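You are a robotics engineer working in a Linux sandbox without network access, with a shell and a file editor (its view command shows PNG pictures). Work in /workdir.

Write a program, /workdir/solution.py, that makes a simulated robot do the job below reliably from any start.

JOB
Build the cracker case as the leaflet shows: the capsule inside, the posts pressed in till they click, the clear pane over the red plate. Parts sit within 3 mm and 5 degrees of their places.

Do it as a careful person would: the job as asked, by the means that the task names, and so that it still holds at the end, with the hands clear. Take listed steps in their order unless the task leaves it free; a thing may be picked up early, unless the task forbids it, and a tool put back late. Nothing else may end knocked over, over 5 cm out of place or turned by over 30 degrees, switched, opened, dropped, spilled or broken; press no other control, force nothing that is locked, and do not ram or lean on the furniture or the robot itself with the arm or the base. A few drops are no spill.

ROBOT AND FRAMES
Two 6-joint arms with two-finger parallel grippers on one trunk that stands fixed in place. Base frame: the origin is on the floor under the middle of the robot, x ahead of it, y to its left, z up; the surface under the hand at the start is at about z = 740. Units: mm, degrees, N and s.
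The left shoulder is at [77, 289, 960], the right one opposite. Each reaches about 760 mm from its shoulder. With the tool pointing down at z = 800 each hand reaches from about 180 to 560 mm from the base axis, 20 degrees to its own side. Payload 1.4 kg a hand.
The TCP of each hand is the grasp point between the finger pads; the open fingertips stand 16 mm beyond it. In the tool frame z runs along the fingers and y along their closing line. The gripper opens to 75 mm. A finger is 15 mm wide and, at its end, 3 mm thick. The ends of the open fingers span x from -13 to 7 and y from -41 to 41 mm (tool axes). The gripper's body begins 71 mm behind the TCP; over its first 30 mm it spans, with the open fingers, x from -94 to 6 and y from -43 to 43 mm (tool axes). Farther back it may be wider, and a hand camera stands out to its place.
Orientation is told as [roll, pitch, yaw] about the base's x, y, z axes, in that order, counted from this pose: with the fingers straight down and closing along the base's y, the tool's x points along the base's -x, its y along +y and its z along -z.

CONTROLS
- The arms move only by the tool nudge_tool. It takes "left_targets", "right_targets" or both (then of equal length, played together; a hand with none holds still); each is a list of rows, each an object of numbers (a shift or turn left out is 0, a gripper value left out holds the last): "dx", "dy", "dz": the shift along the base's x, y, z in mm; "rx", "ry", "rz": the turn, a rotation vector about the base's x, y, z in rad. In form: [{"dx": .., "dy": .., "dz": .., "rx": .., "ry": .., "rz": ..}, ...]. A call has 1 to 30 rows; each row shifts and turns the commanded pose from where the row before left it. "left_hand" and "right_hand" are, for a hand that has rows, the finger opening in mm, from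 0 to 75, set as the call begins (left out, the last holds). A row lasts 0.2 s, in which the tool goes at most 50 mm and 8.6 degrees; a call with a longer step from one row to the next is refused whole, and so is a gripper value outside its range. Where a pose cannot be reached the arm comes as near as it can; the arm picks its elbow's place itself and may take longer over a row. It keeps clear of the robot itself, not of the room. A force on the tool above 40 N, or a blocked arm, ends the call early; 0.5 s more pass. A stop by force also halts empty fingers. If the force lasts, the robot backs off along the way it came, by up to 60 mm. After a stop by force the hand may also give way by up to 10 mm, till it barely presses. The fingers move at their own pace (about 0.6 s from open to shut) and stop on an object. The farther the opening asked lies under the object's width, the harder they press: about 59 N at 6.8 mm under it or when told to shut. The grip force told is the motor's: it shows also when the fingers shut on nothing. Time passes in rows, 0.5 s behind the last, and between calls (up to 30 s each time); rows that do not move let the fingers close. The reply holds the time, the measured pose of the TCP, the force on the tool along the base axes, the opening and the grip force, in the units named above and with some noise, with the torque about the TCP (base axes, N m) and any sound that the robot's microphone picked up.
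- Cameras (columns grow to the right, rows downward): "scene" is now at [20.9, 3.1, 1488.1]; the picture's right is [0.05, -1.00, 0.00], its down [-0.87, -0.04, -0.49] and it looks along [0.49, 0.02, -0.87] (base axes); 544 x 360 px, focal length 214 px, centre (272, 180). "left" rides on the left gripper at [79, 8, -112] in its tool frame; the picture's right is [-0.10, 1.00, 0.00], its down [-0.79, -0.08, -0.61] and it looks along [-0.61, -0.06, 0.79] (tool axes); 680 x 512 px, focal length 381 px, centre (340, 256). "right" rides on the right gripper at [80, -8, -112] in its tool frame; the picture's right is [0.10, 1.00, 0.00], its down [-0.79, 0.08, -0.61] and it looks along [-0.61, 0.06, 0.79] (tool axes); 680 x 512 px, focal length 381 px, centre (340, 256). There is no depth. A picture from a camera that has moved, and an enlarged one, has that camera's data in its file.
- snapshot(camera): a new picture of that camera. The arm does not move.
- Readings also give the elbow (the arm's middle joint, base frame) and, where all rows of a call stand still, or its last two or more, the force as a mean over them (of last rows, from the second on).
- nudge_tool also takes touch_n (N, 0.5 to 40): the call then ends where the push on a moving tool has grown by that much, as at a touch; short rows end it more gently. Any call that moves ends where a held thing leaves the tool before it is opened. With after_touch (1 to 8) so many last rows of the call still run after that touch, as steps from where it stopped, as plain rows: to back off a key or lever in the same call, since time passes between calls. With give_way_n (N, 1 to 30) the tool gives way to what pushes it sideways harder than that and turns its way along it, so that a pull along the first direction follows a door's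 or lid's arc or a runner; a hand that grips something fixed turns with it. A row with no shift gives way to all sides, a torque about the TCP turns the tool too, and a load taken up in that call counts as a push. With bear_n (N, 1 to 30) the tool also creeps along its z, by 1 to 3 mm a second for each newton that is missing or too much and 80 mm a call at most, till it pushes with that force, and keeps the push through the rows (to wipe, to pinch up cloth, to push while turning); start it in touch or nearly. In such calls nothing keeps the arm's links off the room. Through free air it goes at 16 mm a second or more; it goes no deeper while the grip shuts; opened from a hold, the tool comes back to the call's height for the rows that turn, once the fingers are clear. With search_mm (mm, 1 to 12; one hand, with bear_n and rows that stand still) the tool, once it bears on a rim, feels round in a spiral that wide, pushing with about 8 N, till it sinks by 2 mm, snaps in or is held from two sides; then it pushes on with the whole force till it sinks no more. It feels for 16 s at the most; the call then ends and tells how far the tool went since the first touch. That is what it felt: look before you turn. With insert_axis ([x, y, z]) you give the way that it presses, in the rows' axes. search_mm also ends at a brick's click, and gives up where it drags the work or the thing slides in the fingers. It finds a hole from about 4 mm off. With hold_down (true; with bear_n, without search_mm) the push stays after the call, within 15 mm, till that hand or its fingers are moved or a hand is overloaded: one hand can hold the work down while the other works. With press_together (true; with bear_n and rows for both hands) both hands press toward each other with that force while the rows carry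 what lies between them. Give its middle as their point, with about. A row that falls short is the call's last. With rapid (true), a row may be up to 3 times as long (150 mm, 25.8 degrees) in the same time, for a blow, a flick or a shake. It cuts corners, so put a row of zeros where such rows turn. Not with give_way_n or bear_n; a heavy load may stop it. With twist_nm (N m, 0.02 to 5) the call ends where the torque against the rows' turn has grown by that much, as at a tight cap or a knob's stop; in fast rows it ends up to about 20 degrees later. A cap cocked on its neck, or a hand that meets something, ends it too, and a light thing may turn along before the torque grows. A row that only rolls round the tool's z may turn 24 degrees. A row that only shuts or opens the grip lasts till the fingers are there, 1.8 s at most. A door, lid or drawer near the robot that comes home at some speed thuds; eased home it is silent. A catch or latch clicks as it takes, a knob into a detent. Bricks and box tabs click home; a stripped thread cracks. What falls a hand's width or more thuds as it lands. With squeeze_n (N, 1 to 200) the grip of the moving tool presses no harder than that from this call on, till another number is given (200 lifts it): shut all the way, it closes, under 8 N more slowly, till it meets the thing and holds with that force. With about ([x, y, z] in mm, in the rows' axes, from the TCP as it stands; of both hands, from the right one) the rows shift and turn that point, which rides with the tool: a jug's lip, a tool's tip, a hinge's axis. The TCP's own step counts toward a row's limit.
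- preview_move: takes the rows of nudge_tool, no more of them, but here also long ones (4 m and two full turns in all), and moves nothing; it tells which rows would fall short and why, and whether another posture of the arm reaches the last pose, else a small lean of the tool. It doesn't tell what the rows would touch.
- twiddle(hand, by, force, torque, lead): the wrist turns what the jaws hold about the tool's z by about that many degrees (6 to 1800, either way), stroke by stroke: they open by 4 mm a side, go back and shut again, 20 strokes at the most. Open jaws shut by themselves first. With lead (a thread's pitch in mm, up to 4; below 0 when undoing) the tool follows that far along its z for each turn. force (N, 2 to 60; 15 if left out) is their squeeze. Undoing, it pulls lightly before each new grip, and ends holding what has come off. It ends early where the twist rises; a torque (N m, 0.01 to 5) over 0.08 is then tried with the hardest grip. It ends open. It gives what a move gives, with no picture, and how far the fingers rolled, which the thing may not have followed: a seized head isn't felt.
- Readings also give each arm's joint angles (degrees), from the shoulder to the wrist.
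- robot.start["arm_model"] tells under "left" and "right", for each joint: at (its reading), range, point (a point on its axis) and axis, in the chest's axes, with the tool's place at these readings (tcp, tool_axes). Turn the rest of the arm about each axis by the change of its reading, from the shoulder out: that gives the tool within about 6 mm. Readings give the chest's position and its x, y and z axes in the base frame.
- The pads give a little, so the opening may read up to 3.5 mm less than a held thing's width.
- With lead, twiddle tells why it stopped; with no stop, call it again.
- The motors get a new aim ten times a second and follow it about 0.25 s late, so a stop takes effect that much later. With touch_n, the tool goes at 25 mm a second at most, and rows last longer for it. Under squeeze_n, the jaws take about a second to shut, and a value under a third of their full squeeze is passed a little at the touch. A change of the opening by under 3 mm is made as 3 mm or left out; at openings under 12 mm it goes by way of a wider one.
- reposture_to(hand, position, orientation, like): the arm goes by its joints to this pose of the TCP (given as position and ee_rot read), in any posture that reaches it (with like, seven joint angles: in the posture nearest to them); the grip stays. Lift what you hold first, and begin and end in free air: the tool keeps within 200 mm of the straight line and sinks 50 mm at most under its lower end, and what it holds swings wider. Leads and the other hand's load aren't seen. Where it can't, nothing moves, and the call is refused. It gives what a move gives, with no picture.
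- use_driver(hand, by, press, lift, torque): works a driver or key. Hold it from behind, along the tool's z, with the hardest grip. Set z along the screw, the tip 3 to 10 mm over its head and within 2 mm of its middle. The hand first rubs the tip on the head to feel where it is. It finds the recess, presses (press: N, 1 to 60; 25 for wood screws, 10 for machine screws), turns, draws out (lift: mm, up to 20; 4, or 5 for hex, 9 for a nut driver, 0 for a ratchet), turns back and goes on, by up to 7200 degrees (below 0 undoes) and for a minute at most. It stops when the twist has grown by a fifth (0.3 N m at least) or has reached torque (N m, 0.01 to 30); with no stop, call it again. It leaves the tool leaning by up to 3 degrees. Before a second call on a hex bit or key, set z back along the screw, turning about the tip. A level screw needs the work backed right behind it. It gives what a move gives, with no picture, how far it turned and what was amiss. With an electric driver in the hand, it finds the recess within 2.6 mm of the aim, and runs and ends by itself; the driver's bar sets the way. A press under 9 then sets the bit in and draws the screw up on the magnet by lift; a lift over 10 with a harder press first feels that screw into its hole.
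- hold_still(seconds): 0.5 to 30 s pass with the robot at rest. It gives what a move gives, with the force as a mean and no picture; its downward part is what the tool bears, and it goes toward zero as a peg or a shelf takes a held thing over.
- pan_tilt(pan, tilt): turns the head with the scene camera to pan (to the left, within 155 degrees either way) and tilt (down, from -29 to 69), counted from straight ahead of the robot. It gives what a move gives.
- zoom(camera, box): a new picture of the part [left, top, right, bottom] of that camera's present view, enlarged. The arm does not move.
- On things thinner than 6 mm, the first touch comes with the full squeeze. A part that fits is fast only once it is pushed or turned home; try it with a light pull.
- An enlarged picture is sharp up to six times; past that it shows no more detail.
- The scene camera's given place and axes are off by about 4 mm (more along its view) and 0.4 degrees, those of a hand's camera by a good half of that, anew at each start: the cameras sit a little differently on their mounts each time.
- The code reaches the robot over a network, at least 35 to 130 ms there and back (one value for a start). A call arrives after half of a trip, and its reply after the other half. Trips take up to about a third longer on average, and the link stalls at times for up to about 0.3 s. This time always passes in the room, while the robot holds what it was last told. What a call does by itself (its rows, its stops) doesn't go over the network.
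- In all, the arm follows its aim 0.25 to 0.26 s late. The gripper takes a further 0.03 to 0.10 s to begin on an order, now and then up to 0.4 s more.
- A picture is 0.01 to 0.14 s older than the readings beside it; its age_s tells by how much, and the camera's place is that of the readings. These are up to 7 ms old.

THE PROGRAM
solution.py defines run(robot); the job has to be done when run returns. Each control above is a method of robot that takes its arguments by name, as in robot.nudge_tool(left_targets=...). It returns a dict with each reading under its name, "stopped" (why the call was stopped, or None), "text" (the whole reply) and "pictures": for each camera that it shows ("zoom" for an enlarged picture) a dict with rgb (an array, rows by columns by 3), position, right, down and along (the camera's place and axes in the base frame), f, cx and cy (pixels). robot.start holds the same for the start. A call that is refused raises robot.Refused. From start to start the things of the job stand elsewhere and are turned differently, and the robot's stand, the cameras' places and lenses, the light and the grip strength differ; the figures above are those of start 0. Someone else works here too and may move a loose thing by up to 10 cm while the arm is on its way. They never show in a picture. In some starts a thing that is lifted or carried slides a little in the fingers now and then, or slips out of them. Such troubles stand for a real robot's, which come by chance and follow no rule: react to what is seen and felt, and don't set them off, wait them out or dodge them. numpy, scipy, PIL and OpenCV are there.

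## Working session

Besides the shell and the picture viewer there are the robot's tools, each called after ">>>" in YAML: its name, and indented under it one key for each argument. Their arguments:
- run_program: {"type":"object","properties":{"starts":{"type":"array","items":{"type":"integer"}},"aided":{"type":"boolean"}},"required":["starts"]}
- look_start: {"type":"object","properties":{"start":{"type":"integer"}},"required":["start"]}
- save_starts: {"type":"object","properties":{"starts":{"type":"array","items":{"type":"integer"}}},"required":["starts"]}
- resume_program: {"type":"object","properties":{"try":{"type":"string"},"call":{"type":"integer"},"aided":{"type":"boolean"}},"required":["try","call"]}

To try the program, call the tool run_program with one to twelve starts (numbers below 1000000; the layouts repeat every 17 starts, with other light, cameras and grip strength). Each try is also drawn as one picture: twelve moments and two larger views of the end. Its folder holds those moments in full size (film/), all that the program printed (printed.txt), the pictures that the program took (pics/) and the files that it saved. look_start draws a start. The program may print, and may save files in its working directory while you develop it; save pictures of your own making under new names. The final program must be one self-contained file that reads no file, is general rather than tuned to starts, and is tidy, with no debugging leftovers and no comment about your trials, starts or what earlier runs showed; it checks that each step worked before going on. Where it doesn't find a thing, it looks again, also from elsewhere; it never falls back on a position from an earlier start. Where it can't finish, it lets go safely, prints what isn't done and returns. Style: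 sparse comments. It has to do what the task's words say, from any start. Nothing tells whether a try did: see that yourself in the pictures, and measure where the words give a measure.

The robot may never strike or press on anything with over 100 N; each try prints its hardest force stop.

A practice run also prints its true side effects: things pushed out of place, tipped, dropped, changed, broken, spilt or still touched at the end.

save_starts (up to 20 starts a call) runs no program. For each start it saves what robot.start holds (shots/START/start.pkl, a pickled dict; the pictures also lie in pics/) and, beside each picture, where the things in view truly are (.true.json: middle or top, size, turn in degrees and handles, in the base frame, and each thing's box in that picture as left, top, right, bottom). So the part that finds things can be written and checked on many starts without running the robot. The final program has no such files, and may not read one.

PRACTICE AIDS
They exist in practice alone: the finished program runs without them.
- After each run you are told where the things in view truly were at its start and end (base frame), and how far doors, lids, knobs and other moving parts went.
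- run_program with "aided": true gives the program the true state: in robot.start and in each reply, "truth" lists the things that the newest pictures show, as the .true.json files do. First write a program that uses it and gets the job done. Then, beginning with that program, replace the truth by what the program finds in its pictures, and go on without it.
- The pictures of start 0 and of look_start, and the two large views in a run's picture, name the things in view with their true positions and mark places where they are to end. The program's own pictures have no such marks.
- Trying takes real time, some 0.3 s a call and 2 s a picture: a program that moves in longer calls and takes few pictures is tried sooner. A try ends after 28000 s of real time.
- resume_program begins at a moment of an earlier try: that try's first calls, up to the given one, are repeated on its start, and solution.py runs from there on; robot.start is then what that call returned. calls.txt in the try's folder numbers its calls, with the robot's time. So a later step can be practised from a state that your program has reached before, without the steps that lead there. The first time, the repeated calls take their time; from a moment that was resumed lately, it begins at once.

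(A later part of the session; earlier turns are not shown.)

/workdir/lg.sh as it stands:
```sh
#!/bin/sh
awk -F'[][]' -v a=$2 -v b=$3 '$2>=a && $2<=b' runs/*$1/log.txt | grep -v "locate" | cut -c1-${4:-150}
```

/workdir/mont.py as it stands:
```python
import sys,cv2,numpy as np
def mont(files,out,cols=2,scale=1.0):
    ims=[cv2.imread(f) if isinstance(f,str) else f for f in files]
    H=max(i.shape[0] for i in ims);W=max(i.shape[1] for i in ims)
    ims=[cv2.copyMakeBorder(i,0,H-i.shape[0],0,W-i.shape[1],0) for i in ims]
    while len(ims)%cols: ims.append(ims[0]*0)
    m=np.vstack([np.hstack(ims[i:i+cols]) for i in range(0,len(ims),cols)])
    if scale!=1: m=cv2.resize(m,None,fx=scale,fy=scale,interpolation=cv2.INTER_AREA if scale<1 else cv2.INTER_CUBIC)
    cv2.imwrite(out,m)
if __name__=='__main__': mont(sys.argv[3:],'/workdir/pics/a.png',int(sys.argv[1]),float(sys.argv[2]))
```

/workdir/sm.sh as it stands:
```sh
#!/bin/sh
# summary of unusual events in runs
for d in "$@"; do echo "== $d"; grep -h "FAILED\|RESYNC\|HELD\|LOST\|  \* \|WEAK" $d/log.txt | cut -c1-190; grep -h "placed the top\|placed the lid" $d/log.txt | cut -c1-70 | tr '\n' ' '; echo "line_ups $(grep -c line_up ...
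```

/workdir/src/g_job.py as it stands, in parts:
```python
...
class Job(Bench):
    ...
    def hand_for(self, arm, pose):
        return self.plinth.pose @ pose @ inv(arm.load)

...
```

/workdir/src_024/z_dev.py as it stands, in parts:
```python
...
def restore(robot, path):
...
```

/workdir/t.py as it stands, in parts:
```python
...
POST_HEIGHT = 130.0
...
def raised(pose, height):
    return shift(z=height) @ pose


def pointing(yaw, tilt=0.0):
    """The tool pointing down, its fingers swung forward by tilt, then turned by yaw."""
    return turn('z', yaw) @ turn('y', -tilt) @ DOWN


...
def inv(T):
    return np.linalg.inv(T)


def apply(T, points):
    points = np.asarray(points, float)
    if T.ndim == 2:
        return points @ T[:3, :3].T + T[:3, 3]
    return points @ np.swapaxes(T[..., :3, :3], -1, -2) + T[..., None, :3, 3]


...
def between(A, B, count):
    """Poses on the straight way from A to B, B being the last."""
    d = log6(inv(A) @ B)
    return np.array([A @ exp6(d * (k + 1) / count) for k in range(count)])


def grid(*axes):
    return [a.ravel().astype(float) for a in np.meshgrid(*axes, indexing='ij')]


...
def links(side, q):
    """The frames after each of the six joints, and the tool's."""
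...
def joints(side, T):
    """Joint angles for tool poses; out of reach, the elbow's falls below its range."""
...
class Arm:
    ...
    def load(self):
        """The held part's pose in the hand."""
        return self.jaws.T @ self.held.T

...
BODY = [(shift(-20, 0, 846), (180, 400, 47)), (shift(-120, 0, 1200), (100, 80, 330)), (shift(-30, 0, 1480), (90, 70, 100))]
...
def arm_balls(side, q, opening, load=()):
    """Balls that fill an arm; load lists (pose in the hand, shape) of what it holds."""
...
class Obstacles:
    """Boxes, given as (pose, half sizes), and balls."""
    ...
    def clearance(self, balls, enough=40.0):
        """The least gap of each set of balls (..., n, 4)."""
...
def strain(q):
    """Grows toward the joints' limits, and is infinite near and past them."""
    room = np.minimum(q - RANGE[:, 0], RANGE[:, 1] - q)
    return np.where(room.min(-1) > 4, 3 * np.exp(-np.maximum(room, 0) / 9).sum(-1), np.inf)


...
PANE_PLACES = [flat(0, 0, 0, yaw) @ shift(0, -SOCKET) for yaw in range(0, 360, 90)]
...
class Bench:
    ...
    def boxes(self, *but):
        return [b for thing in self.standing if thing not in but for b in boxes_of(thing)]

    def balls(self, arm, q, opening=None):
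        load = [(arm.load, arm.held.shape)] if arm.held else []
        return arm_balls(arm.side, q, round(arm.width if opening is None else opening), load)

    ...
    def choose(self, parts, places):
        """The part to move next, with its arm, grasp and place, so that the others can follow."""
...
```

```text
truly, parts that move: white cracker box left lid wing turns from 90 (shut) to 0 (open) degrees: 0 at the start, 0 to 0 on the way, 0 at the end; white cracker box left back ear turns from 90 (shut) to 0 (open) degrees: 0 at the start, 0 to 0 on the way, 0 at the end; white cracker box lid turns from 90 (shut) to 0 (open) degrees: 0 at the start, 0 to 0 on the way, 0 at the end; white cracker box lid flap turns from 90 (shut) to 0 (open) degrees: 0 at the start, 0 to 0 on the way, 0 at the end; white cracker box left side turns from 90 (shut) to 0 (open) degrees: 0 at the start, 0 to 0 on the way, 0 at the end; white cracker box right lid wing turns from 90 (shut) to 0 (open) degrees: 0 at the start, 0 to 0 on the way, 0 at the end; white cracker box back wall turns from 90 (shut) to 0 (open) degrees: -0 at the start, -0 to -0 on the way, -0 at the end; white cracker box left front ear turns from 90 (shut) to 0 (open) degrees: -0 at the start, -0 to -0 on the way, -0 at the end

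start 104: the program ran to its end; ended at 565 s after 335 calls; force stops 0; side effects: none; picture: runs/025_start104/film.png
truly, at the start (base frame, mm): case plinth middle [429.0, 35.0, 755.0], turned 7.0 degrees; blue pane middle [614.0, -299.0, 814.0], turned -100.0 degrees; blue pane middle [481.0, -275.0, 814.0], turned -100.0 degrees; blue pane middle [570.0, -291.0, 814.0], turned -100.0 degrees; clear pane middle [525.0, -283.0, 814.0], turned -100.0 degrees; drying capsule middle [521.0, -110.0, 756.0], turned -163.0 degrees; top frame middle [421.0, 277.0, 750.0], turned -85.0 degrees; case lid middle [691.0, 322.0, 758.0], turned -161.0 degrees; slotted post middle [373.0, -112.0, 820.0], turned -93.0 degrees; slotted post middle [370.0, -164.0, 820.0], turned -93.0 degrees; slotted post middle [367.0, -216.0, 820.0], turned -93.0 degrees; slotted post middle [364.0, -268.0, 820.0], turned -93.0 degrees; white cracker box left lid wing middle [385.0, -517.0, 741.0], turned to 0.0 degrees (shut 90.0, open 0.0); white cracker box left back ear middle [375.0, -621.0, 741.0], turned to 0.0 degrees (shut 90.0, open 0.0); white cracker box lid flap middle [495.0, -424.0, 741.0], turned to 0.0 degrees (shut 90.0, open 0.0); white cracker box lid middle [495.0, -520.0, 741.0], turned to 0.0 degrees (shut 90.0, open 0.0)
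truly, at the end (base frame, mm): case plinth middle [380.0, 21.0, 755.0], turned -2.0 degrees; blue pane middle [310.0, 23.0, 828.0], turned -92.0 degrees; top frame middle [380.0, 22.0, 892.0], turned -92.0 degrees; case lid middle [379.0, 22.0, 914.0], turned 178.0 degrees; slotted post middle [312.0, 94.0, 822.0], turned -92.0 degrees; slotted post middle [308.0, -46.0, 822.0], turned -92.0 degrees; white cracker box left lid wing middle [385.0, -517.0, 741.0], turned to 0.0 degrees (shut 90.0, open 0.0); white cracker box left back ear middle [375.0, -621.0, 741.0], turned to 0.0 degrees (shut 90.0, open 0.0); white cracker box lid flap middle [495.0, -424.0, 741.0], turned to 0.0 degrees (shut 90.0, open 0.0); white cracker box lid middle [495.0, -520.0, 741.0], turned to 0.0 degrees (shut 90.0, open 0.0); post holder middle [368.0, -189.0, 751.0], turned -93.0 degrees; white cracker box left side middle [374.0, -727.0, 741.0], turned to 0.0 degrees (shut 90.0, open 0.0); white cracker box back wall middle [495.0, -621.0, 741.0], turned to -0.0 degrees (shut 90.0, open 0.0); pane holder middle [507.0, -280.0, 757.0], turned -109.0 degrees
truly, parts that move: white cracker box left lid wing turns from 90 (shut) to 0 (open) degrees: 0 at the start, 0 to 0 on the way, 0 at the end; white cracker box left back ear turns from 90 (shut) to 0 (open) degrees: 0 at the start, 0 to 0 on the way, 0 at the end; white cracker box lid flap turns from 90 (shut) to 0 (open) degrees: 0 at the start, 0 to 0 on the way, 0 at the end; white cracker box lid turns from 90 (shut) to 0 (open) degrees: 0 at the start, 0 to 0 on the way, 0 at the end; white cracker box right lid wing turns from 90 (shut) to 0 (open) degrees: 0 at the start, 0 to 0 on the way, 0 at the end; white cracker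 box left side turns from 90 (shut) to 0 (open) degrees: 0 at the start, 0 to 0 on the way, 0 at the end; white cracker box back wall turns from 90 (shut) to 0 (open) degrees: -0 at the start, -0 to -0 on the way, -0 at the end

start 105: the program ran to its end; ended at 606 s after 360 calls; force stops 0; side effects: none; picture: runs/025_start105/film.png
truly, at the start (base frame, mm): case plinth middle [534.0, -98.0, 755.0], turned 1.0 degrees; blue pane middle [620.0, -331.0, 814.0], turned -113.0 degrees; blue pane middle [495.0, -279.0, 814.0], turned -113.0 degrees; blue pane middle [578.0, -313.0, 814.0], turned -113.0 degrees; clear pane middle [537.0, -296.0, 814.0], turned -113.0 degrees; drying capsule middle [346.0, -70.0, 756.0], turned 81.0 degrees; top frame middle [367.0, 135.0, 750.0], turned 174.0 degrees; case lid middle [653.0, 238.0, 758.0], turned 48.0 degrees; slotted post middle [321.0, -158.0, 820.0], turned -76.0 degrees; slotted post middle [334.0, -209.0, 820.0], turned -76.0 degrees; slotted post middle [346.0, -259.0, 820.0], turned -76.0 degrees; slotted post middle [359.0, -310.0, 820.0], turned -76.0 degrees; post holder middle [340.0, -234.0, 751.0], turned -76.0 degrees; pane holder middle [558.0, -305.0, 757.0], turned -113.0 degrees; white cracker box lid flap middle [445.0, -474.0, 741.0], turned to 0.0 degrees (shut 90.0, open 0.0); white cracker box left lid wing middle [335.0, -567.0, 741.0], turned to 0.0 degrees (shut 90.0, open 0.0)
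truly, at the end (base frame, mm): case plinth middle [458.0, -72.0, 755.0], turned -8.0 degrees; blue pane middle [389.0, -62.0, 828.0], turned -98.0 degrees; drying capsule middle [458.0, -71.0, 780.0], turned 104.0 degrees; top frame middle [458.0, -71.0, 892.0], turned 171.0 degrees; case lid middle [458.0, -70.0, 914.0], turned -9.0 degrees; slotted post middle [379.0, -130.0, 822.0], turned 172.0 degrees; slotted post middle [399.0, 8.0, 822.0], turned 83.0 degrees; white cracker box left lid wing middle [335.0, -567.0, 741.0], turned to 0.0 degrees (shut 90.0, open 0.0); white cracker box lid flap middle [445.0, -474.0, 741.0], turned to 0.0 degrees (shut 90.0, open 0.0); white cracker box left back ear middle [325.0, -671.0, 741.0], turned to 0.0 degrees (shut 90.0, open 0.0); post holder middle [340.0, -234.0, 751.0], turned -76.0 degrees; white cracker box lid middle [445.0, -570.0, 741.0], turned to 0.0 degrees (shut 90.0, open 0.0); white cracker box back wall middle [445.0, -671.0, 741.0], turned to -0.0 degrees (shut 90.0, open 0.0); pane holder middle [516.0, -290.0, 757.0], turned -132.0 degrees; white cracker box left side middle [324.0, -777.0, 741.0], turned to 0.0 degrees (shut 90.0, open 0.0)
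truly, parts that move: white cracker box lid flap turns from 90 (shut) to 0 (open) degrees: 0 at the start, 0 to 0 on the way, 0 at the end; white cracker box left lid wing turns from 90 (shut) to 0 (open) degrees: 0 at the start, 0 to 0 on the way, 0 at the end; white cracker box lid turns from 90 (shut) to 0 (open) degrees: 0 at the start, 0 to 0 on the way, 0 at the end; white cracker box left back ear turns from 90 (shut) to 0 (open) degrees: 0 at the start, 0 to 0 on the way, 0 at the end; white cracker box right lid wing turns from 90 (shut) to 0 (open) degrees: 0 at the start, 0 to 0 on the way, 0 at the end; white cracker box back wall turns from 90 (shut) to 0 (open) degrees: -0 at the start, -0 to -0 on the way, -0 at the end; white cracker box left side turns from 90 (shut) to 0 (open) degrees: 0 at the start, 0 to 0 on the way, 0 at the end

start 106: the program ran to its end; ended at 571 s after 338 calls; force stops 0; side effects: none; picture: runs/025_start106/film.png
truly, at the start (base frame, mm): case plinth middle [446.0, -100.0, 755.0], turned -98.0 degrees; blue pane middle [598.0, -308.0, 814.0], turned -78.0 degrees; blue pane middle [466.0, -336.0, 814.0], turned -78.0 degrees; blue pane middle [554.0, -317.0, 814.0], turned -78.0 degrees; clear pane middle [510.0, -327.0, 814.0], turned -78.0 degrees; drying capsule middle [640.0, -56.0, 756.0], turned -75.0 degrees; top frame middle [419.0, 123.0, 750.0], turned -93.0 degrees; case lid middle [621.0, 181.0, 758.0], turned -177.0 degrees; slotted post middle [304.0, -247.0, 820.0], turned -90.0 degrees; slotted post middle [304.0, -299.0, 820.0], turned -90.0 degrees; slotted post middle [304.0, -351.0, 820.0], turned -90.0 degrees; slotted post middle [304.0, -403.0, 820.0], turned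 -90.0 degrees; post holder middle [304.0, -325.0, 751.0], turned -90.0 degrees; pane holder middle [532.0, -322.0, 757.0], turned -78.0 degrees; white cracker box lid flap middle [445.0, -524.0, 741.0], turned to 0.0 degrees (shut 90.0, open 0.0); white cracker box left lid wing middle [335.0, -617.0, 741.0], turned to 0.0 degrees (shut 90.0, open 0.0)
truly, at the end (base frame, mm): case plinth middle [350.0, -102.0, 755.0], turned -99.0 degrees; clear pane middle [281.0, -93.0, 828.0], turned 81.0 degrees; drying capsule middle [351.0, -102.0, 780.0], turned -21.0 degrees; top frame middle [350.0, -102.0, 892.0], turned -99.0 degrees; case lid middle [351.0, -101.0, 914.0], turned 171.0 degrees; slotted post middle [292.0, -23.0, 822.0], turned 82.0 degrees; slotted post middle [271.0, -161.0, 822.0], turned -9.0 degrees; post holder middle [303.0, -325.0, 751.0], turned -90.0 degrees; white cracker box left lid wing middle [335.0, -617.0, 741.0], turned to 0.0 degrees (shut 90.0, open 0.0); white cracker box lid flap middle [445.0, -524.0, 741.0], turned to 0.0 degrees (shut 90.0, open 0.0); white cracker box left back ear middle [325.0, -721.0, 741.0], turned to 0.0 degrees (shut 90.0, open 0.0); white cracker box lid middle [445.0, -620.0, 741.0], turned to 0.0 degrees (shut 90.0, open 0.0); pane holder middle [489.0, -329.0, 757.0], turned -74.0 degrees
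truly, parts that move: white cracker box lid flap turns from 90 (shut) to 0 (open) degrees: 0 at the start, 0 to 0 on the way, 0 at the end; white cracker box left lid wing turns from 90 (shut) to 0 (open) degrees: 0 at the start, 0 to 0 on the way, 0 at the end; white cracker box left back ear turns from 90 (shut) to 0 (open) degrees: 0 at the start, 0 to 0 on the way, 0 at the end; white cracker box lid turns from 90 (shut) to 0 (open) degrees: 0 at the start, 0 to 0 on the way, 0 at the end; white cracker box right lid wing turns from 90 (shut) to 0 (open) degrees: 0 at the start, 0 to 0 on the way, 0 at the end

start 107: the program ran to its end; ended at 516 s after 288 calls; force stops 0; side effects: none; picture: runs/025_start107/film.png
truly, at the start (base frame, mm): case plinth middle [459.0, 31.0, 755.0], turned 29.0 degrees; blue pane middle [558.0, -215.0, 814.0], turned -107.0 degrees; blue pane middle [429.0, -177.0, 814.0], turned -107.0 degrees; blue pane middle [515.0, -202.0, 814.0], turned -107.0 degrees; clear pane middle [472.0, -190.0, 814.0], turned -107.0 degrees; drying capsule middle [289.0, 11.0, 756.0], turned 139.0 degrees; top frame middle [322.0, 326.0, 750.0], turned 98.0 degrees; case lid middle [508.0, 364.0, 758.0], turned -172.0 degrees; slotted post middle [310.0, -146.0, 820.0], turned -78.0 degrees; slotted post middle [320.0, -197.0, 820.0], turned -78.0 degrees; slotted post middle [331.0, -248.0, 820.0], turned -78.0 degrees; slotted post middle [342.0, -299.0, 820.0], turned -78.0 degrees; white cracker box left lid wing middle [285.0, -467.0, 741.0], turned to 0.0 degrees (shut 90.0, open 0.0); white cracker box left back ear middle [275.0, -571.0, 741.0], turned to 0.0 degrees (shut 90.0, open 0.0); white cracker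 box lid middle [395.0, -470.0, 741.0], turned to 0.0 degrees (shut 90.0, open 0.0); white cracker box lid flap middle [395.0, -374.0, 741.0], turned to 0.0 degrees (shut 90.0, open 0.0)
truly, at the end (base frame, mm): case plinth middle [303.0, -13.0, 755.0], turned 12.0 degrees; blue pane middle [234.0, -27.0, 828.0], turned -78.0 degrees; top frame middle [303.0, -12.0, 892.0], turned 102.0 degrees; case lid middle [304.0, -13.0, 914.0], turned 102.0 degrees; slotted post middle [248.0, -95.0, 822.0], turned -168.0 degrees; slotted post middle [220.0, 42.0, 822.0], turned -78.0 degrees; white cracker box left lid wing middle [285.0, -467.0, 741.0], turned to 0.0 degrees (shut 90.0, open 0.0); white cracker box left back ear middle [275.0, -571.0, 741.0], turned to 0.0 degrees (shut 90.0, open 0.0); white cracker box lid middle [395.0, -470.0, 741.0], turned to 0.0 degrees (shut 90.0, open 0.0); white cracker box lid flap middle [395.0, -374.0, 741.0], turned to 0.0 degrees (shut 90.0, open 0.0); white cracker box back wall middle [395.0, -571.0, 741.0], turned to -0.0 degrees (shut 90.0, open 0.0); white cracker box left side middle [274.0, -677.0, 741.0], turned to 0.0 degrees (shut 90.0, open 0.0); post holder middle [325.0, -223.0, 751.0], turned -78.0 degrees; white cracker box middle [395.0, -677.0, 741.0], turned 0.0 degrees; white cracker box right lid wing middle [505.0, -467.0, 741.0], turned to 0.0 degrees (shut 90.0, open 0.0); white cracker box left front ear middle [274.0, -784.0, 741.0], turned to -0.0 degrees (shut 90.0, open 0.0)
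truly, parts that move: white cracker box left lid wing turns from 90 (shut) to 0 (open) degrees: 0 at the start, 0 to 0 on the way, 0 at the end; white cracker box left back ear turns from 90 (shut) to 0 (open) degrees: 0 at the start, 0 to 0 on the way, 0 at the end; white cracker box lid turns from 90 (shut) to 0 (open) degrees: 0 at the start, 0 to 0 on the way, 0 at the end; white cracker box lid flap turns from 90 (shut) to 0 (open) degrees: 0 at the start, 0 to 0 on the way, 0 at the end; white cracker box left side turns from 90 (shut) to 0 (open) degrees: 0 at the start, 0 to 0 on the way, 0 at the end; white cracker box right lid wing turns from 90 (shut) to 0 (open) degrees: 0 at the start, 0 to 0 on the way, 0 at the end; white cracker box back wall turns from 90 (shut) to 0 (open) degrees: -0 at the start, -0 to -0 on the way, -0 at the end; white cracker box left front ear turns from 90 (shut) to 0 (open) degrees: -0 at the start, -0 to -0 on the way, -0 at the end

start 108: the program ran to its end; ended at 484 s after 288 calls; force stops 0; side effects: cc window is still touched; picture: runs/025_start108/film.png
truly, at the start (base frame, mm): case plinth middle [435.0, 135.0, 755.0], turned 177.0 degrees; blue pane middle [580.0, -180.0, 814.0], turned -101.0 degrees; blue pane middle [448.0, -153.0, 814.0], turned -101.0 degrees; blue pane middle [536.0, -171.0, 814.0], turned -101.0 degrees; clear pane middle [492.0, -162.0, 814.0], turned -101.0 degrees; drying capsule middle [553.0, -36.0, 756.0], turned -91.0 degrees; top frame middle [382.0, 351.0, 750.0], turned -96.0 degrees; case lid middle [559.0, 411.0, 758.0], turned 174.0 degrees; slotted post middle [325.0, -7.0, 820.0], turned -82.0 degrees; slotted post middle [332.0, -58.0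, 820.0], turned -82.0 degrees; slotted post middle [339.0, -110.0, 820.0], turned -82.0 degrees; slotted post middle [346.0, -161.0, 820.0], turned -82.0 degrees; white cracker box left lid wing middle [335.0, -417.0, 741.0], turned to 0.0 degrees (shut 90.0, open 0.0); white cracker box left back ear middle [325.0, -521.0, 741.0], turned to 0.0 degrees (shut 90.0, open 0.0); white cracker box lid middle [445.0, -420.0, 741.0], turned to 0.0 degrees (shut 90.0, open 0.0); white cracker box back wall middle [445.0, -521.0, 741.0], turned to -0.0 degrees (shut 90.0, open 0.0)
truly, at the end (base frame, mm): case plinth middle [344.0, 141.0, 755.0], turned -164.0 degrees; blue pane middle [278.0, 122.0, 828.0], turned -74.0 degrees; blue pane middle [412.0, 160.0, 828.0], turned -74.0 degrees; blue pane middle [363.0, 73.0, 828.0], turned -164.0 degrees; clear pane middle [326.0, 204.0, 979.0], turned -164.0 degrees; drying capsule middle [345.0, 141.0, 780.0], turned 3.0 degrees; top frame middle [382.0, 351.0, 750.0], turned -96.0 degrees; case lid middle [559.0, 411.0, 758.0], turned 174.0 degrees; slotted post middle [258.0, 189.0, 822.0], turned -73.0 degrees; slotted post middle [431.0, 92.0, 822.0], turned 16.0 degrees; slotted post middle [393.0, 227.0, 822.0], turned 16.0 degrees; slotted post middle [297.0, 54.0, 822.0], turned -74.0 degrees
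truly, parts that move: white cracker box left lid wing turns from 90 (shut) to 0 (open) degrees: 0 at the start, 0 to 0 on the way, 0 at the end; white cracker box left back ear turns from 90 (shut) to 0 (open) degrees: 0 at the start, 0 to 0 on the way, 0 at the end; white cracker box lid turns from 90 (shut) to 0 (open) degrees: 0 at the start, 0 to 0 on the way, 0 at the end; white cracker box back wall turns from 90 (shut) to 0 (open) degrees: -0 at the start, -0 to -0 on the way, -0 at the end; white cracker box left side turns from 90 (shut) to 0 (open) degrees: 0 at the start, 0 to 0 on the way, 0 at the end; white cracker box lid flap turns from 90 (shut) to 0 (open) degrees: 0 at the start, 0 to 0 on the way, 0 at the end; white cracker box right lid wing turns from 90 (shut) to 0 (open) degrees: 0 at the start, 0 to 0 on the way, 0 at the end
not done: the plinth is not seen where it was stage 10
```

```bash
cd /workdir; ./sm.sh runs/025_* | grep -v "^==" -B1 | cut -c1-175 | sed -E 's/\[[0-9]+\] placed the top frame.*line_ups/line_ups/' | awk '!(/WEAK/ && w++>14)'
```

```text
== runs/025_start100
[207] WEAK the clear pane 0.2935881354185736
line_ups 18 entered 7 ends 20 press 4
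== runs/025_start102
line_ups 24 entered 7 ends 20 press 4
== runs/025_start103
line_ups 16 entered 7 ends 20 press 4
== runs/025_start104
line_ups 23 entered 8 ends 22 press 4
== runs/025_start105
[13] WEAK the capsule 0.04715440142636858
[13] WEAK the capsule 0.06904941329152238
[13] FAILED set_capsule the capsule is not seen where it was
line_ups 29 entered 7 ends 20 press 4
== runs/025_start106
[147] WEAK a blue pane 0.34178468180435506
[147] WEAK a blue pane 0.389871146047127
[149] WEAK a blue pane 0.4471930369794885
[149] WEAK a blue pane 0.4387857418847185
line_ups 28 entered 9 ends 20 press 4
== runs/025_start107
[209] WEAK the clear pane 0.48618907901388186
line_ups 18 entered 7 ends 20 press 4
== runs/025_start108
[200] RESYNC left [ 0.3  3.1 -5.1  2.7 -0.6 -0.4] [ 0.  -0.2 -0.1 -0.1 -0.   0.1]
[237] WEAK the clear pane 0.2977459717508129
[245] FAILED set_pane the plinth is not seen where it was
[259] FAILED set_pane the plinth is not seen where it was
[273] FAILED set_pane the plinth is not seen where it was
[287] FAILED set_pane the plinth is not seen where it was
line_ups 12 entered 5 ends 15 press 4
== runs/025_start68
line_ups 32 entered 11 ends 20 press 4
== runs/025_start82
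line_ups 24 entered 7 ends 20 press 5
== runs/025_start83
[226] WEAK the clear pane 0.46529666789843527
[292]   * nudge_tool stopped in row 6 (left hand): the held thing left the tool; the commanded pose is now the measured one []
[293] FAILED set_cover the left arm was stopped: stopped in row 6 (left hand): the held thing left the tool; the commanded pose is now the measured one
[294] LOST the lid [482.1 136.6 884.6]
[302] FAILED set_cover the lid is out of reach
[310] FAILED set_cover the lid is out of reach
[318] FAILED set_cover the lid is out of reach
line_ups 20 entered 6 ends 20 press 4
== runs/025_start99
[286] WEAK the lid 0.0594120503449707
[286] WEAK the lid 0.07222329480803606
[286] FAILED set_cover the lid is not seen where it was
line_ups 19 entered 7 ends 20 press 4
```

```bash
cd /workdir; awk -F'[][]' '$2>=284 && $2<=303' runs/025_start83/log.txt | grep -v "fit [0-9]* 0.[01]s *$" | cut -c1-170; echo; awk -F'[][]' '$2>=280 && $2<=300' runs/025_start99/log.txt | grep -v "fit [0-9]* 0.[01]s *$"| cut -c1-170; echo; awk -F'[][]' '$2>=10 && $2<=26' runs/025_start105/log.txt | grep -v "fit [0-9]* 0.[01]s *$"| cut -c1-170; echo; ./lg.sh 025_start108 234 246 250
```

```text
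[285] fit 107 0.2s  lid:0.88/0.82 <the lid 4.0mm 0.5d> <left hand 4.2mm 0.9d>
[287] fit 108 0.3s  lid:0.88/0.82 <left hand 1.0mm 0.2d>
[289] at grasp [-1.5 -2.6 -1.6 -0.  -0.5  0.1]
[290] width 24.2
[292]   * nudge_tool stopped in row 6 (left hand): the held thing left the tool; the commanded pose is now the measured one []
[293] FAILED set_cover the left arm was stopped: stopped in row 6 (left hand): the held thing left the tool; the commanded pose is now the measured one
[294] LOST the lid [482.1 136.6 884.6]
[301] fit 109 0.3s 
[301] fit 110 0.3s 
[301] fit 111 0.2s 
[301] fit 112 0.2s  <he plinth 4.3mm 0.4d>
[301] fit 113 0.1s  <he plinth 25.3mm 0.4d>
[301] locate the plinth [6.  8.2 7.7 8.2 6.4 7.5 6.3 7.9 5.8 8.2]
[301] fit 115 0.1s  lid:0.02/0.04 <the lid 5.4mm 0.1d>
[301] fit 116 0.1s  lid:0.00/0.03
[301] fit 117 0.0s  lid:0.00/0.02
[301] fit 118 0.0s  lid:0.05/0.04 <the lid 3.1mm 0.0d>
[301] locate the lid [ 6.   6.   0.   1.   0.   1.  -0.   0.8 -0.1  1.4]
[302] fit 119 0.3s  lid:0.00/0.03 < 6.7mm 0.6d>
[302] choose [40.] (0,) 0
[302] FAILED set_cover the lid is out of reach

[283] fit 111 0.9s  plin:0.82/0.74 fram:0.88/0.87 post:0.52/0.34 <left hand 2.2mm 0.5d> <ight hand 1.4mm 0.2d>
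[283] placed the top frame [-0.3  0.3  0.2 -0.   0.1 -0.2]
[283] == checkpoint set_cover sim 473 real 770
[283] choose [1.3] (0,) 0
[283] take the lid left tilt 32 [ 0.  0. 32.] place [  0.    0.  131.5  -0.   -0.  -90. ]
[286] fit 112 0.2s  lid:0.12/0.06 <the lid 0.5mm 0.8d> <left hand 4.2mm 0.6d>
[286] WEAK the lid 0.0594120503449707
[286] fit 113 0.2s  lid:0.26/0.07 <the lid 39.3mm 1.1d> <left hand 11.1mm 1.1d>
[286] WEAK the lid 0.07222329480803606
[286] FAILED set_cover the lid is not seen where it was
[294] fit 114 0.2s 
[294] fit 115 0.3s  <he plinth 4.9mm 1.0d>
[294] fit 116 0.2s  <he plinth 6.3mm 4.0d>
[294] fit 117 0.2s  <he plinth 24.7mm 6.0d>
[294] fit 118 0.2s  <he plinth 4.9mm 1.1d>
[294] locate the plinth [6.  8.6 8.  8.5 5.9 8.1 5.8 8.6 5.7 8.4]
[294] fit 119 0.0s  lid:0.26/0.18 <the lid 25.1mm 3.6d>
[294] fit 120 0.0s  lid:0.91/0.90 <the lid 2.1mm 1.8d>
[294] fit 121 0.0s  lid:0.94/0.96 <the lid 2.2mm 1.8d>
[294] fit 122 0.0s  lid:0.94/0.96 <the lid 2.2mm 1.8d>
[294] fit 123 0.0s  lid:0.94/0.96 <the lid 2.1mm 1.7d>
[294] locate the lid [6.  3.2 9.5 9.  8.5 9.4 8.5 9.4 7.5 9.4]
[295] fit 124 0.3s  lid:0.91/0.88 <the lid 1.8mm 0.3d> < 7.1mm 0.4d>
[295] choose [1.3] (0,) 0
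[295] take the lid left tilt 24 [ 0.  0. 32.] place [  0.    0.  131.5  -0.   -0.  -90. ]
[297] fit 125 0.1s  lid:0.85/0.79 <the lid 3.5mm 0.2d> <left hand 5.2mm 1.0d>
[299] fit 126 0.3s  lid:0.83/0.77

[10] fit 20 0.5s  <ne holder 4.0mm 0.0d> < 11.8mm 0.4d>
[10] == checkpoint survey sim 10 real 16
[10] choose [2.1] (0,) 0
[10] take the capsule right tilt 20 [ 0.  0. 29.] place [ 0.  0.  0.  0.  0. 60.]
[13] fit 21 0.4s  caps:0.06/0.05 <e capsule 4.4mm 0.5d> <ight hand 9.0mm 3.3d>
[13] WEAK the capsule 0.04715440142636858
[13] fit 22 0.4s  caps:0.10/0.07 <e capsule 43.8mm 0.2d> <ight hand 9.0mm 3.3d>
[13] WEAK the capsule 0.06904941329152238
[13] FAILED set_capsule the capsule is not seen where it was
[22] locate the plinth [6.  9.4 7.9 9.4]
[22] fit 25 0.1s  <e capsule 4.7mm 0.2d>
[22] fit 27 0.0s  <e capsule 2.0mm 0.1d>
[22] fit 29 0.0s  <e capsule 2.7mm 0.1d>
[22] locate the capsule [6.  5.8 9.4 5.8 9.  5.8 9.  5.8 8.5 5.8]
[22] locate the top frame [6.  8.2 9.5 8.2 8.5 7.4 8.5 8.1 7.5 7.4]
[22] locate the lid [6.  9.5 9.2 9.5 8.2 9.5 8.2 9.5 7.2 9.5]
[22] locate the post holder [6.  7.4 9.1 7.5 7.3 7.5 7.2 5.9]
[22] fit 44 0.0s  <ne holder 4.1mm 0.0d>
[22] fit 47 0.1s  hold:0.40/0.35
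[22] locate the pane holder [6.  8.7 7.6 8.7 6.  5.6 5.7 4.1]
[25] fit 48 0.8s  caps:0.89/0.89 <e capsule 1.1mm 0.5d> <ne holder 4.1mm 0.1d> < 11.5mm 0.4d>
[25] choose [2.1] (0,) 0
[25] take the capsule right tilt 20 [ 0.  0. 29.] place [  0.   0.   0.   0.   0. 100.]

[234] fit 86 0.8s  plin:0.81/0.77 hold:0.41/0.30 pane:0.61/0.59 pane:0.20/0.11
[234] placed a blue pane [ 0.  -0.4 -0.1  0.5  0.1  0.1]
[234] == checkpoint set_pane sim 386 real 562
[234] choose [5.7] (0,) 0
[234] take the clear pane right tilt 56 [  0.   0. 115.] place [  0. -70.   0.   0.   0.   0.]
[237] fit 87 0.7s  hold:0.28/0.30 pane:0.28/0.30 <ight hand 4.8mm 0.8d>
[237] WEAK the clear pane 0.2977459717508129
[237] fit 88 1.1s  <ne holder 21.3mm 0.4d> pane:0.76/0.75 <ight hand 5.6mm 0.9d>
[239] fit 89 1.4s  pane:0.82/0.61 <ight hand 1.8mm 0.2d>
[240] at grasp [-0.5 -0.9 -0.4 -0.  -0.5 -0.1]
[241] width 2.1
[243] watch inf 0.0 26.0 230.0 -62.268784457725395
[245] fit 90 0.5s  plin:0.29/0.17 <he plinth 3.0mm 0.0d> hold:0.03/0.04 hold:0.36/0.35 post:0.05/0.08 pane:0.30/0.33 pane:0.68/0.47 <lear pane 1.2mm 0.5d> <ight hand 7.0mm 1.1d>
[245] fit 91 0.3s  plin:0.27/0.15 <he plinth 1.8mm 0.4d> hold:0.03/0.04 hold:0.36/0.35 post:0.50/0.28 post:0.05/0.08 pane:0.30/0.33 pane:0.61/0.50 <lear pane 15.3mm 9.3d> pane:0.26/0.31 <ight hand 4.6mm 0.4d>
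[245] FAILED set_pane the plinth is not seen where it was
```

```bash
cd /workdir; python3 mont.py 3 0.75 runs/025_start108/fits/087_0.jpg runs/025_start108/fits/088_0.jpg runs/025_start108/fits/090_0.jpg runs/025_start108/fits/090_1.jpg runs/025_start108/fits/086_1.jpg runs/025_start108/film/11*.png; ./lg.sh 025_start108 128 234 220 | grep -v "ends\|line_up" | grep "hold\|take\|rack\|RESY\|watch"; grep "plinth \[" runs/025_start108/log.txt | head -3
```

```text
[134] watch 2.526535948556832 300.0 50.0 340.0 70.0
[161] take a blue pane right tilt 40 [  0.   0. 115.] place [70. -0.  0.  0.  0. 90.]
[169] watch 5.257839258029373 345.0 50.0 280.0 29.409272156014694
[197] take a blue pane left tilt 40 [  0.   0. 115.] place [-70.   0.   0.   0.   0.  90.]
[200] RESYNC left [ 0.3  3.1 -5.1  2.7 -0.6 -0.4] [ 0.  -0.2 -0.1 -0.1 -0.   0.1]
[210] watch 2.7033129411568813 30.0 50.0 340.0 70.0
[213] fit 79 0.5s  plin:0.84/0.79 <he plinth 1.3mm 0.0d> hold:0.17/0.18 pane:0.92/0.85 pane:0.16/0.17 <left hand 4.4mm 0.4d> <ight hand 2.8mm 0.8d>
[216] fit 80 1.1s  plin:0.82/0.79 hold:0.25/0.25 hold:0.36/0.32 pane:0.88/0.74 pane:0.04/0.06
[219] fit 81 1.5s  plin:0.80/0.76 hold:0.25/0.25 hold:0.39/0.33 pane:0.88/0.77 pane:0.05/0.08
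[222] fit 82 0.9s  plin:0.81/0.75 hold:0.26/0.26 pane:0.92/0.84 pane:0.06/0.07 <left hand 1.5mm 0.2d>
[225] fit 83 1.3s  plin:0.79/0.71 hold:0.26/0.26 pane:0.95/0.93 pane:0.13/0.15
[234] fit 86 0.8s  plin:0.81/0.77 hold:0.41/0.30 pane:0.61/0.59 pane:0.20/0.11
[234] take the clear pane right tilt 56 [  0.   0. 115.] place [  0. -70.   0.   0.   0.   0.]
[7] locate the plinth [7.5 9.8]
[26] plinth [435.4 141.2 764.1] 177.58350154699056 -> [351.  141.2 764.1] -164.41649845300947
[253] locate the plinth [6.  8.3 5.7 8.4 3.5 6.6 3.5 7.2]
```

View /workdir/pics/a.png

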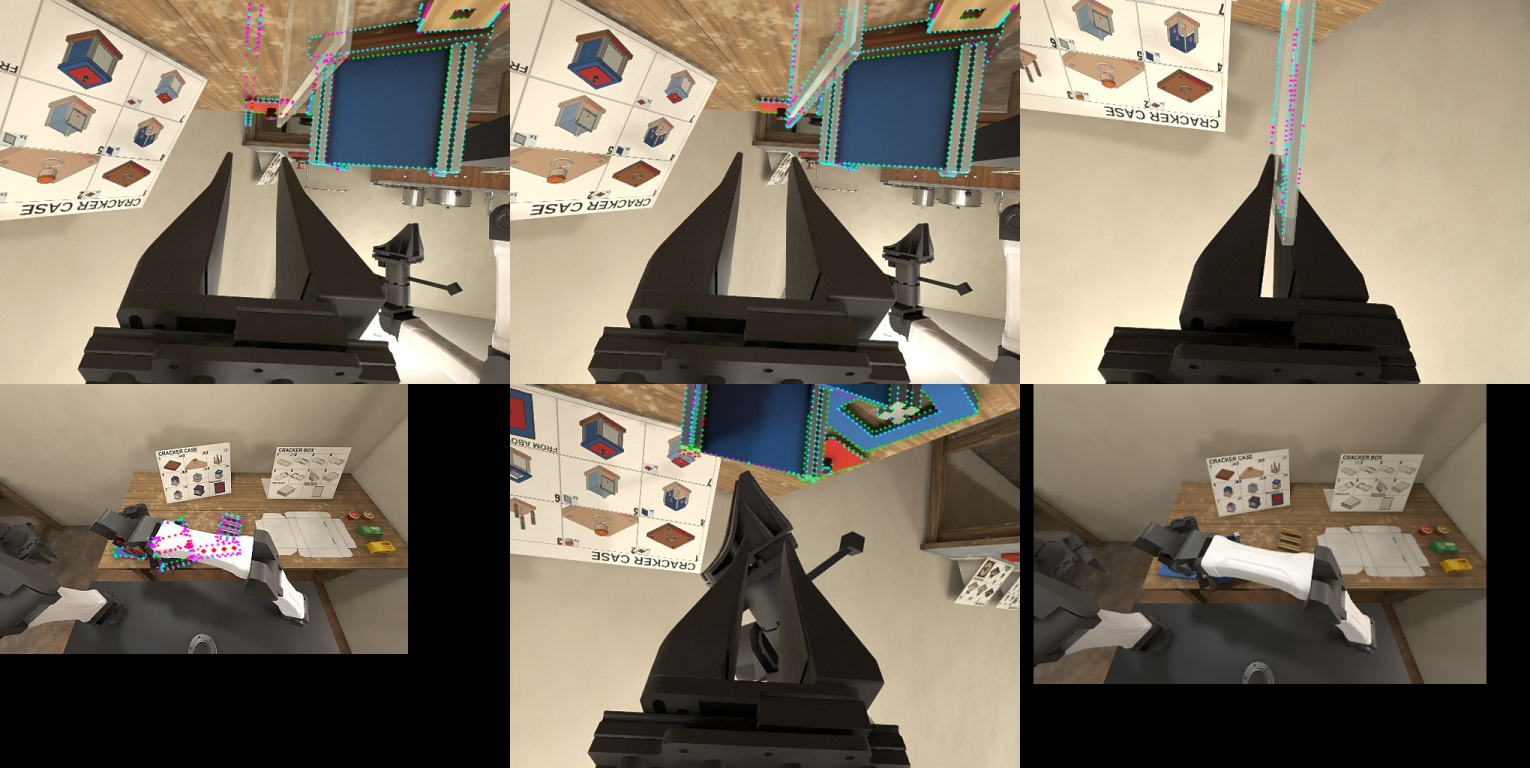

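```bash
cd /workdir; cat > off.py <<'E'
def say(*a): print(*a)
class Dummy: 
    Refused=Exception
j=restore(Dummy(),'runs/025_start108/ck_234_set_pane.pkl')
LOG=pickle.load(open('runs/025_start108/log.pkl','rb'))
e=[e for e in LOG if e[0]=='play' and e[-1]<=243 and e[1]=='right'][-1]
L,R=j.arms
pane=j.panes[1]
R.place(links(-1,e[5])[6]); R.width=3; print(R.q, R.hand.at)
part, arm, grasp, place = j.choose([pane],PANE_PLACES[:1])
pane.parent=R.jaws; pane.T=inv(grasp); R.held=pane
pose=j.plinth.pose @ raised(place, POST_HEIGHT + 10); end=j.hand_for(R,place)
print(end, pose)
arm=L; worker=R
yaw, tilt, distance = grid(range(0, 360, 15), (14,26, 38, 50,62), (230, 280, 340,420))
tools = pointing(yaw, tilt)
sight = apply(tools, [(-0.31, 0, 0.95)])[:, 0]
tools[:, :3, 3] = pose[:3, 3] - sight * distance[:, None] - apply(tools, [arm.camera.T[:3, 3]])[:, 0]
q = joints(arm.side, tools)
busy = j.balls(worker, joints(worker.side, np.array([worker.hand.pose, *between(worker.hand.pose, end, 3)]))).reshape(-1, 4)
room = Obstacles(j.fixtures + j.boxes(), busy).clearance(j.balls(arm, q), 70.0)
r2 = Obstacles(j.fixtures + j.boxes()).clearance(j.balls(arm, q), 70.0)
for k in np.flatnonzero(np.isfinite(strain(q))):
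    if room[k]>-10: print(yaw[k],tilt[k],distance[k],q[k],'%.0f %.0f'%(room[k],r2[k]), '%.1f'%strain(q[k]))
E
cat src/[a-h]_*.py src/z_dev.py off.py > t.py; python3 t.py; ./lg.sh 025_start108 197 209 200
```

```text
[ 71.5  38.4  57.9  39.1 -45.5 -34.9] [ 322.1  204.2 1034.7]
choose [5.7] (0,) 0
[[ -0.5  -0.3   0.8 326.3]
 [ -0.2   1.    0.2 209.5]
 [ -0.8  -0.   -0.6 879.4]
 [  0.    0.    0.    1. ]] [[ -1.    0.3   0.  326.2]
 [ -0.3  -1.   -0.  209.9]
 [ -0.   -0.    1.  904.4]
 [  0.    0.    0.    1. ]]
300.0 50.0 280.0 [ 33.3 -19.7 122.5  81.1 -49.9 -95.1] 21 70 1.9
315.0 50.0 280.0 [ 30.3 -39.7 132.8  70.1 -47.8 -67.8] 9 70 0.9
315.0 62.0 280.0 [  51.5  -31.5  140.9   82.6  -61.3 -103.6] 24 39 2.9
[197] fit 75 1.4s  plin:0.88/0.84 pane:0.78/0.17 pane:0.63/0.42 <ight hand 1.2mm 0.1d>
[197] placed a blue pane [ 0.   0.2  0.2 -0.1 -0.1 -0. ]
[197] == checkpoint set_pane sim 322 real 467
[197] choose [2.9] (0,) 0
[197] take a blue pane left tilt 40 [  0.   0. 115.] place [-70.   0.   0.   0.   0.  90.]
[200] RESYNC left [ 0.3  3.1 -5.1  2.7 -0.6 -0.4] [ 0.  -0.2 -0.1 -0.1 -0.   0.1]
[202] fit 76 0.7s  pane:0.88/0.80 <left hand 5.7mm 0.9d>
[204] fit 77 0.2s  pane:0.76/0.51 pane:0.34/0.34 <left hand 2.5mm 1.0d>
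[204] fit 78 0.2s  pane:0.67/0.49 pane:0.31/0.31 <left hand 2.2mm 0.9d>
[207] at grasp [-1.5 -0.5 -1.2  0.  -0.1  0.4]
[208] width 2.2
```

```bash
cd /workdir; cat > off.py <<'E'
def say(*a): print(*a)
class Dummy: 
    Refused=Exception
j=restore(Dummy(),'runs/025_start108/ck_197_set_pane.pkl')
LOG=pickle.load(open('runs/025_start108/log.pkl','rb'))
last={}
for e in LOG:
    if e[0]=='play':
        last[e[1]]=e[5]
        if 197<=e[-1]<=209:
            s=1 if e[1]=='left' else -1
            A=arm_balls(-1,last['right'],20); B=arm_balls(1,last['left'],24)
            d=cdist(A[:,:3],B[:,:3])-A[:,3:]-B[:,3]
            print(e[-1],e[1],'told',e[4],'lag',e[4]-e[5],links(s,e[4])[6][:3,3],'read',links(s,e[5])[6][:3,3],'gap %.0f'%d.min(),'body %.0f'%Obstacles(BODY).clearance(B,200.),'things %.0f'%Obstacles(j.boxes()).clearance(B,200.), e[6][:3])
print(j.rack.pose[:3,3],[p.at for p in j.panes])
E
cat src/[a-h]_*.py src/z_dev.py off.py > t.py; python3 t.py; python3 mont.py 3 0.6 runs/025_start108/fits/07[678]_0.jpg
```

```text
199 right told [-52.2  -6.8  98.4  83.5   2.6  -0.3] lag [-0.2 -0.1 -0.1  0.3 -0.2 -0.1] [ 195.9 -462.7 1032.2] read [ 197.6 -462.7 1031.6] gap 357 body 84 things 120 [ 1.2 -2.   1.6]
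200 left told [-44.6  70.6  22.1  75.7 -34.5 -55. ] lag [ 0.3  3.1 -5.1  2.7 -0.6 -0.4] [ 398.1 -123.7  864.5] read [ 396.8 -123.6  869.2] gap 302 body 69 things 4 [-4.4  3.8 -0.7]
203 left told [-43.6  65.5  23.4  68.5 -35.7 -56.3] lag [ 0.2 -1.3  2.6 -1.3 -0.3 -0.5] [ 426.8 -141.6  912.3] read [ 426.3 -143.1  912.4] gap 304 body 70 things 20 [ 2.3 -1.9 -0.3]
205 left told [-43.6  66.   31.5  62.1 -36.1 -57.4] lag [ 0.2  1.5 -2.2  1.4 -0.3 -0.5] [ 426.1 -142.1  871.1] read [ 425.  -142.8  874.2] gap 314 body 75 things 6 [ 1.2 -2.3  0. ]
206 left told [-43.6  67.2  30.3  63.1 -36.1 -57.4] lag [ 0.2  1.2 -1.3  0.9 -0.3 -0.1] [ 424.7 -141.1  865.1] read [ 424.9 -142.2  870.5] gap 315 body 72 things 6 [ 3.3 -3.4  0.2]
207 left told [-43.6  67.6  29.8  63.5 -36.1 -56.9] lag [ 0.2  0.4 -0.3  0.3 -0.3  0.1] [ 423.6 -140.8  863. ] read [ 423.7 -141.9  865.7] gap 316 body 69 things 7 [ 4.8 -2.8  0.8]
208 left told [-43.6  67.6  29.8  63.5 -36.1 -56.9] lag [ 0.2 -0.2  1.1 -0.9 -0.3 -0.1] [ 423.6 -140.8  863. ] read [ 423.  -141.2  865.9] gap 316 body 68 things 7 [-1.8  1.9  0.9]
209 left told [-43.6  69.7  22.   75.6 -36.3 -56.9] lag [-0.1  1.2 -2.4  3.5 -0.8  0.6] [ 404.3 -123.3  875.2] read [ 413.1 -127.4  875.8] gap 312 body 67 things -2 [ 0.4 -0.7 -0.8]
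[ 488.  -157.   739.5] [array([ 423.9, -139.9,  749.1]), array([ 466.2, -151.2,  749.8]), array([363.9,  77.3, 764.4]), array([277.2, 124.9, 764.6])]
```

View /workdir/pics/a.png

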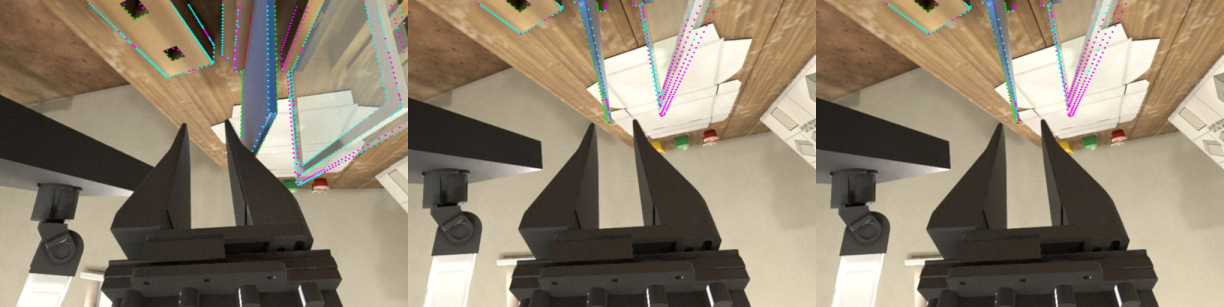

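```bash
cd /workdir; cat pl.py | head -50; python3 - <<'E'
import pickle,glob,numpy as np
for f in sorted(glob.glob('runs/02[45]_*/log.pkl')):
    L=pickle.load(open(f,'rb'))
    e=sorted((x[4][2],x[7] or '-') for x in L if x[0]=='play')[:1]
    n=int(f.split('start')[1].split('/')[0])
    print(n%17, [('%.0f'%a,b) for a,b in e], end='; ')
E
```

```text
import pickle,numpy as np,sys
np.set_printoptions(precision=2,suppress=True,linewidth=200,formatter={'float':lambda v:'%6.2f'%v})
L=pickle.load(open(sys.argv[1]+'/log.pkl','rb')); a,b=int(sys.argv[2]),int(sys.argv[3])
for e in L:
    if e[0]=='play' and a<=e[10]<=b: print('%3d'%e[10],e[1][0],'dt',e[4]-e[3],'dq',e[5]-e[2],'lead',e[4]-e[5],'Fz %.1f'%e[6][2],(e[7] or '')[-4:])
0 [('100', '-')]; 3 [('45', '-')]; 6 [('40', 'a blue pane')]; 8 [('30', '-')]; 9 [('48', '-')]; 10 [('51', '-')]; 11 [('55', 'the clear pane')]; 12 [('40', '-')]; 13 [('38', 'the capsule')]; 14 [('100', '-')]; 16 [('37', '-')]; 15 [('51', '-')]; 0 [('36', '-')]; 1 [('33', 'a blue pane')]; 2 [('47', '-')]; 3 [('44', '-')]; 4 [('42', '-')]; 5 [('52', '-')]; 6 [('22', 'a blue pane')]; 0 [('37', '-')]; 14 [('49', '-')]; 15 [('45', '-')]; 14 [('43', '-')]; 
```

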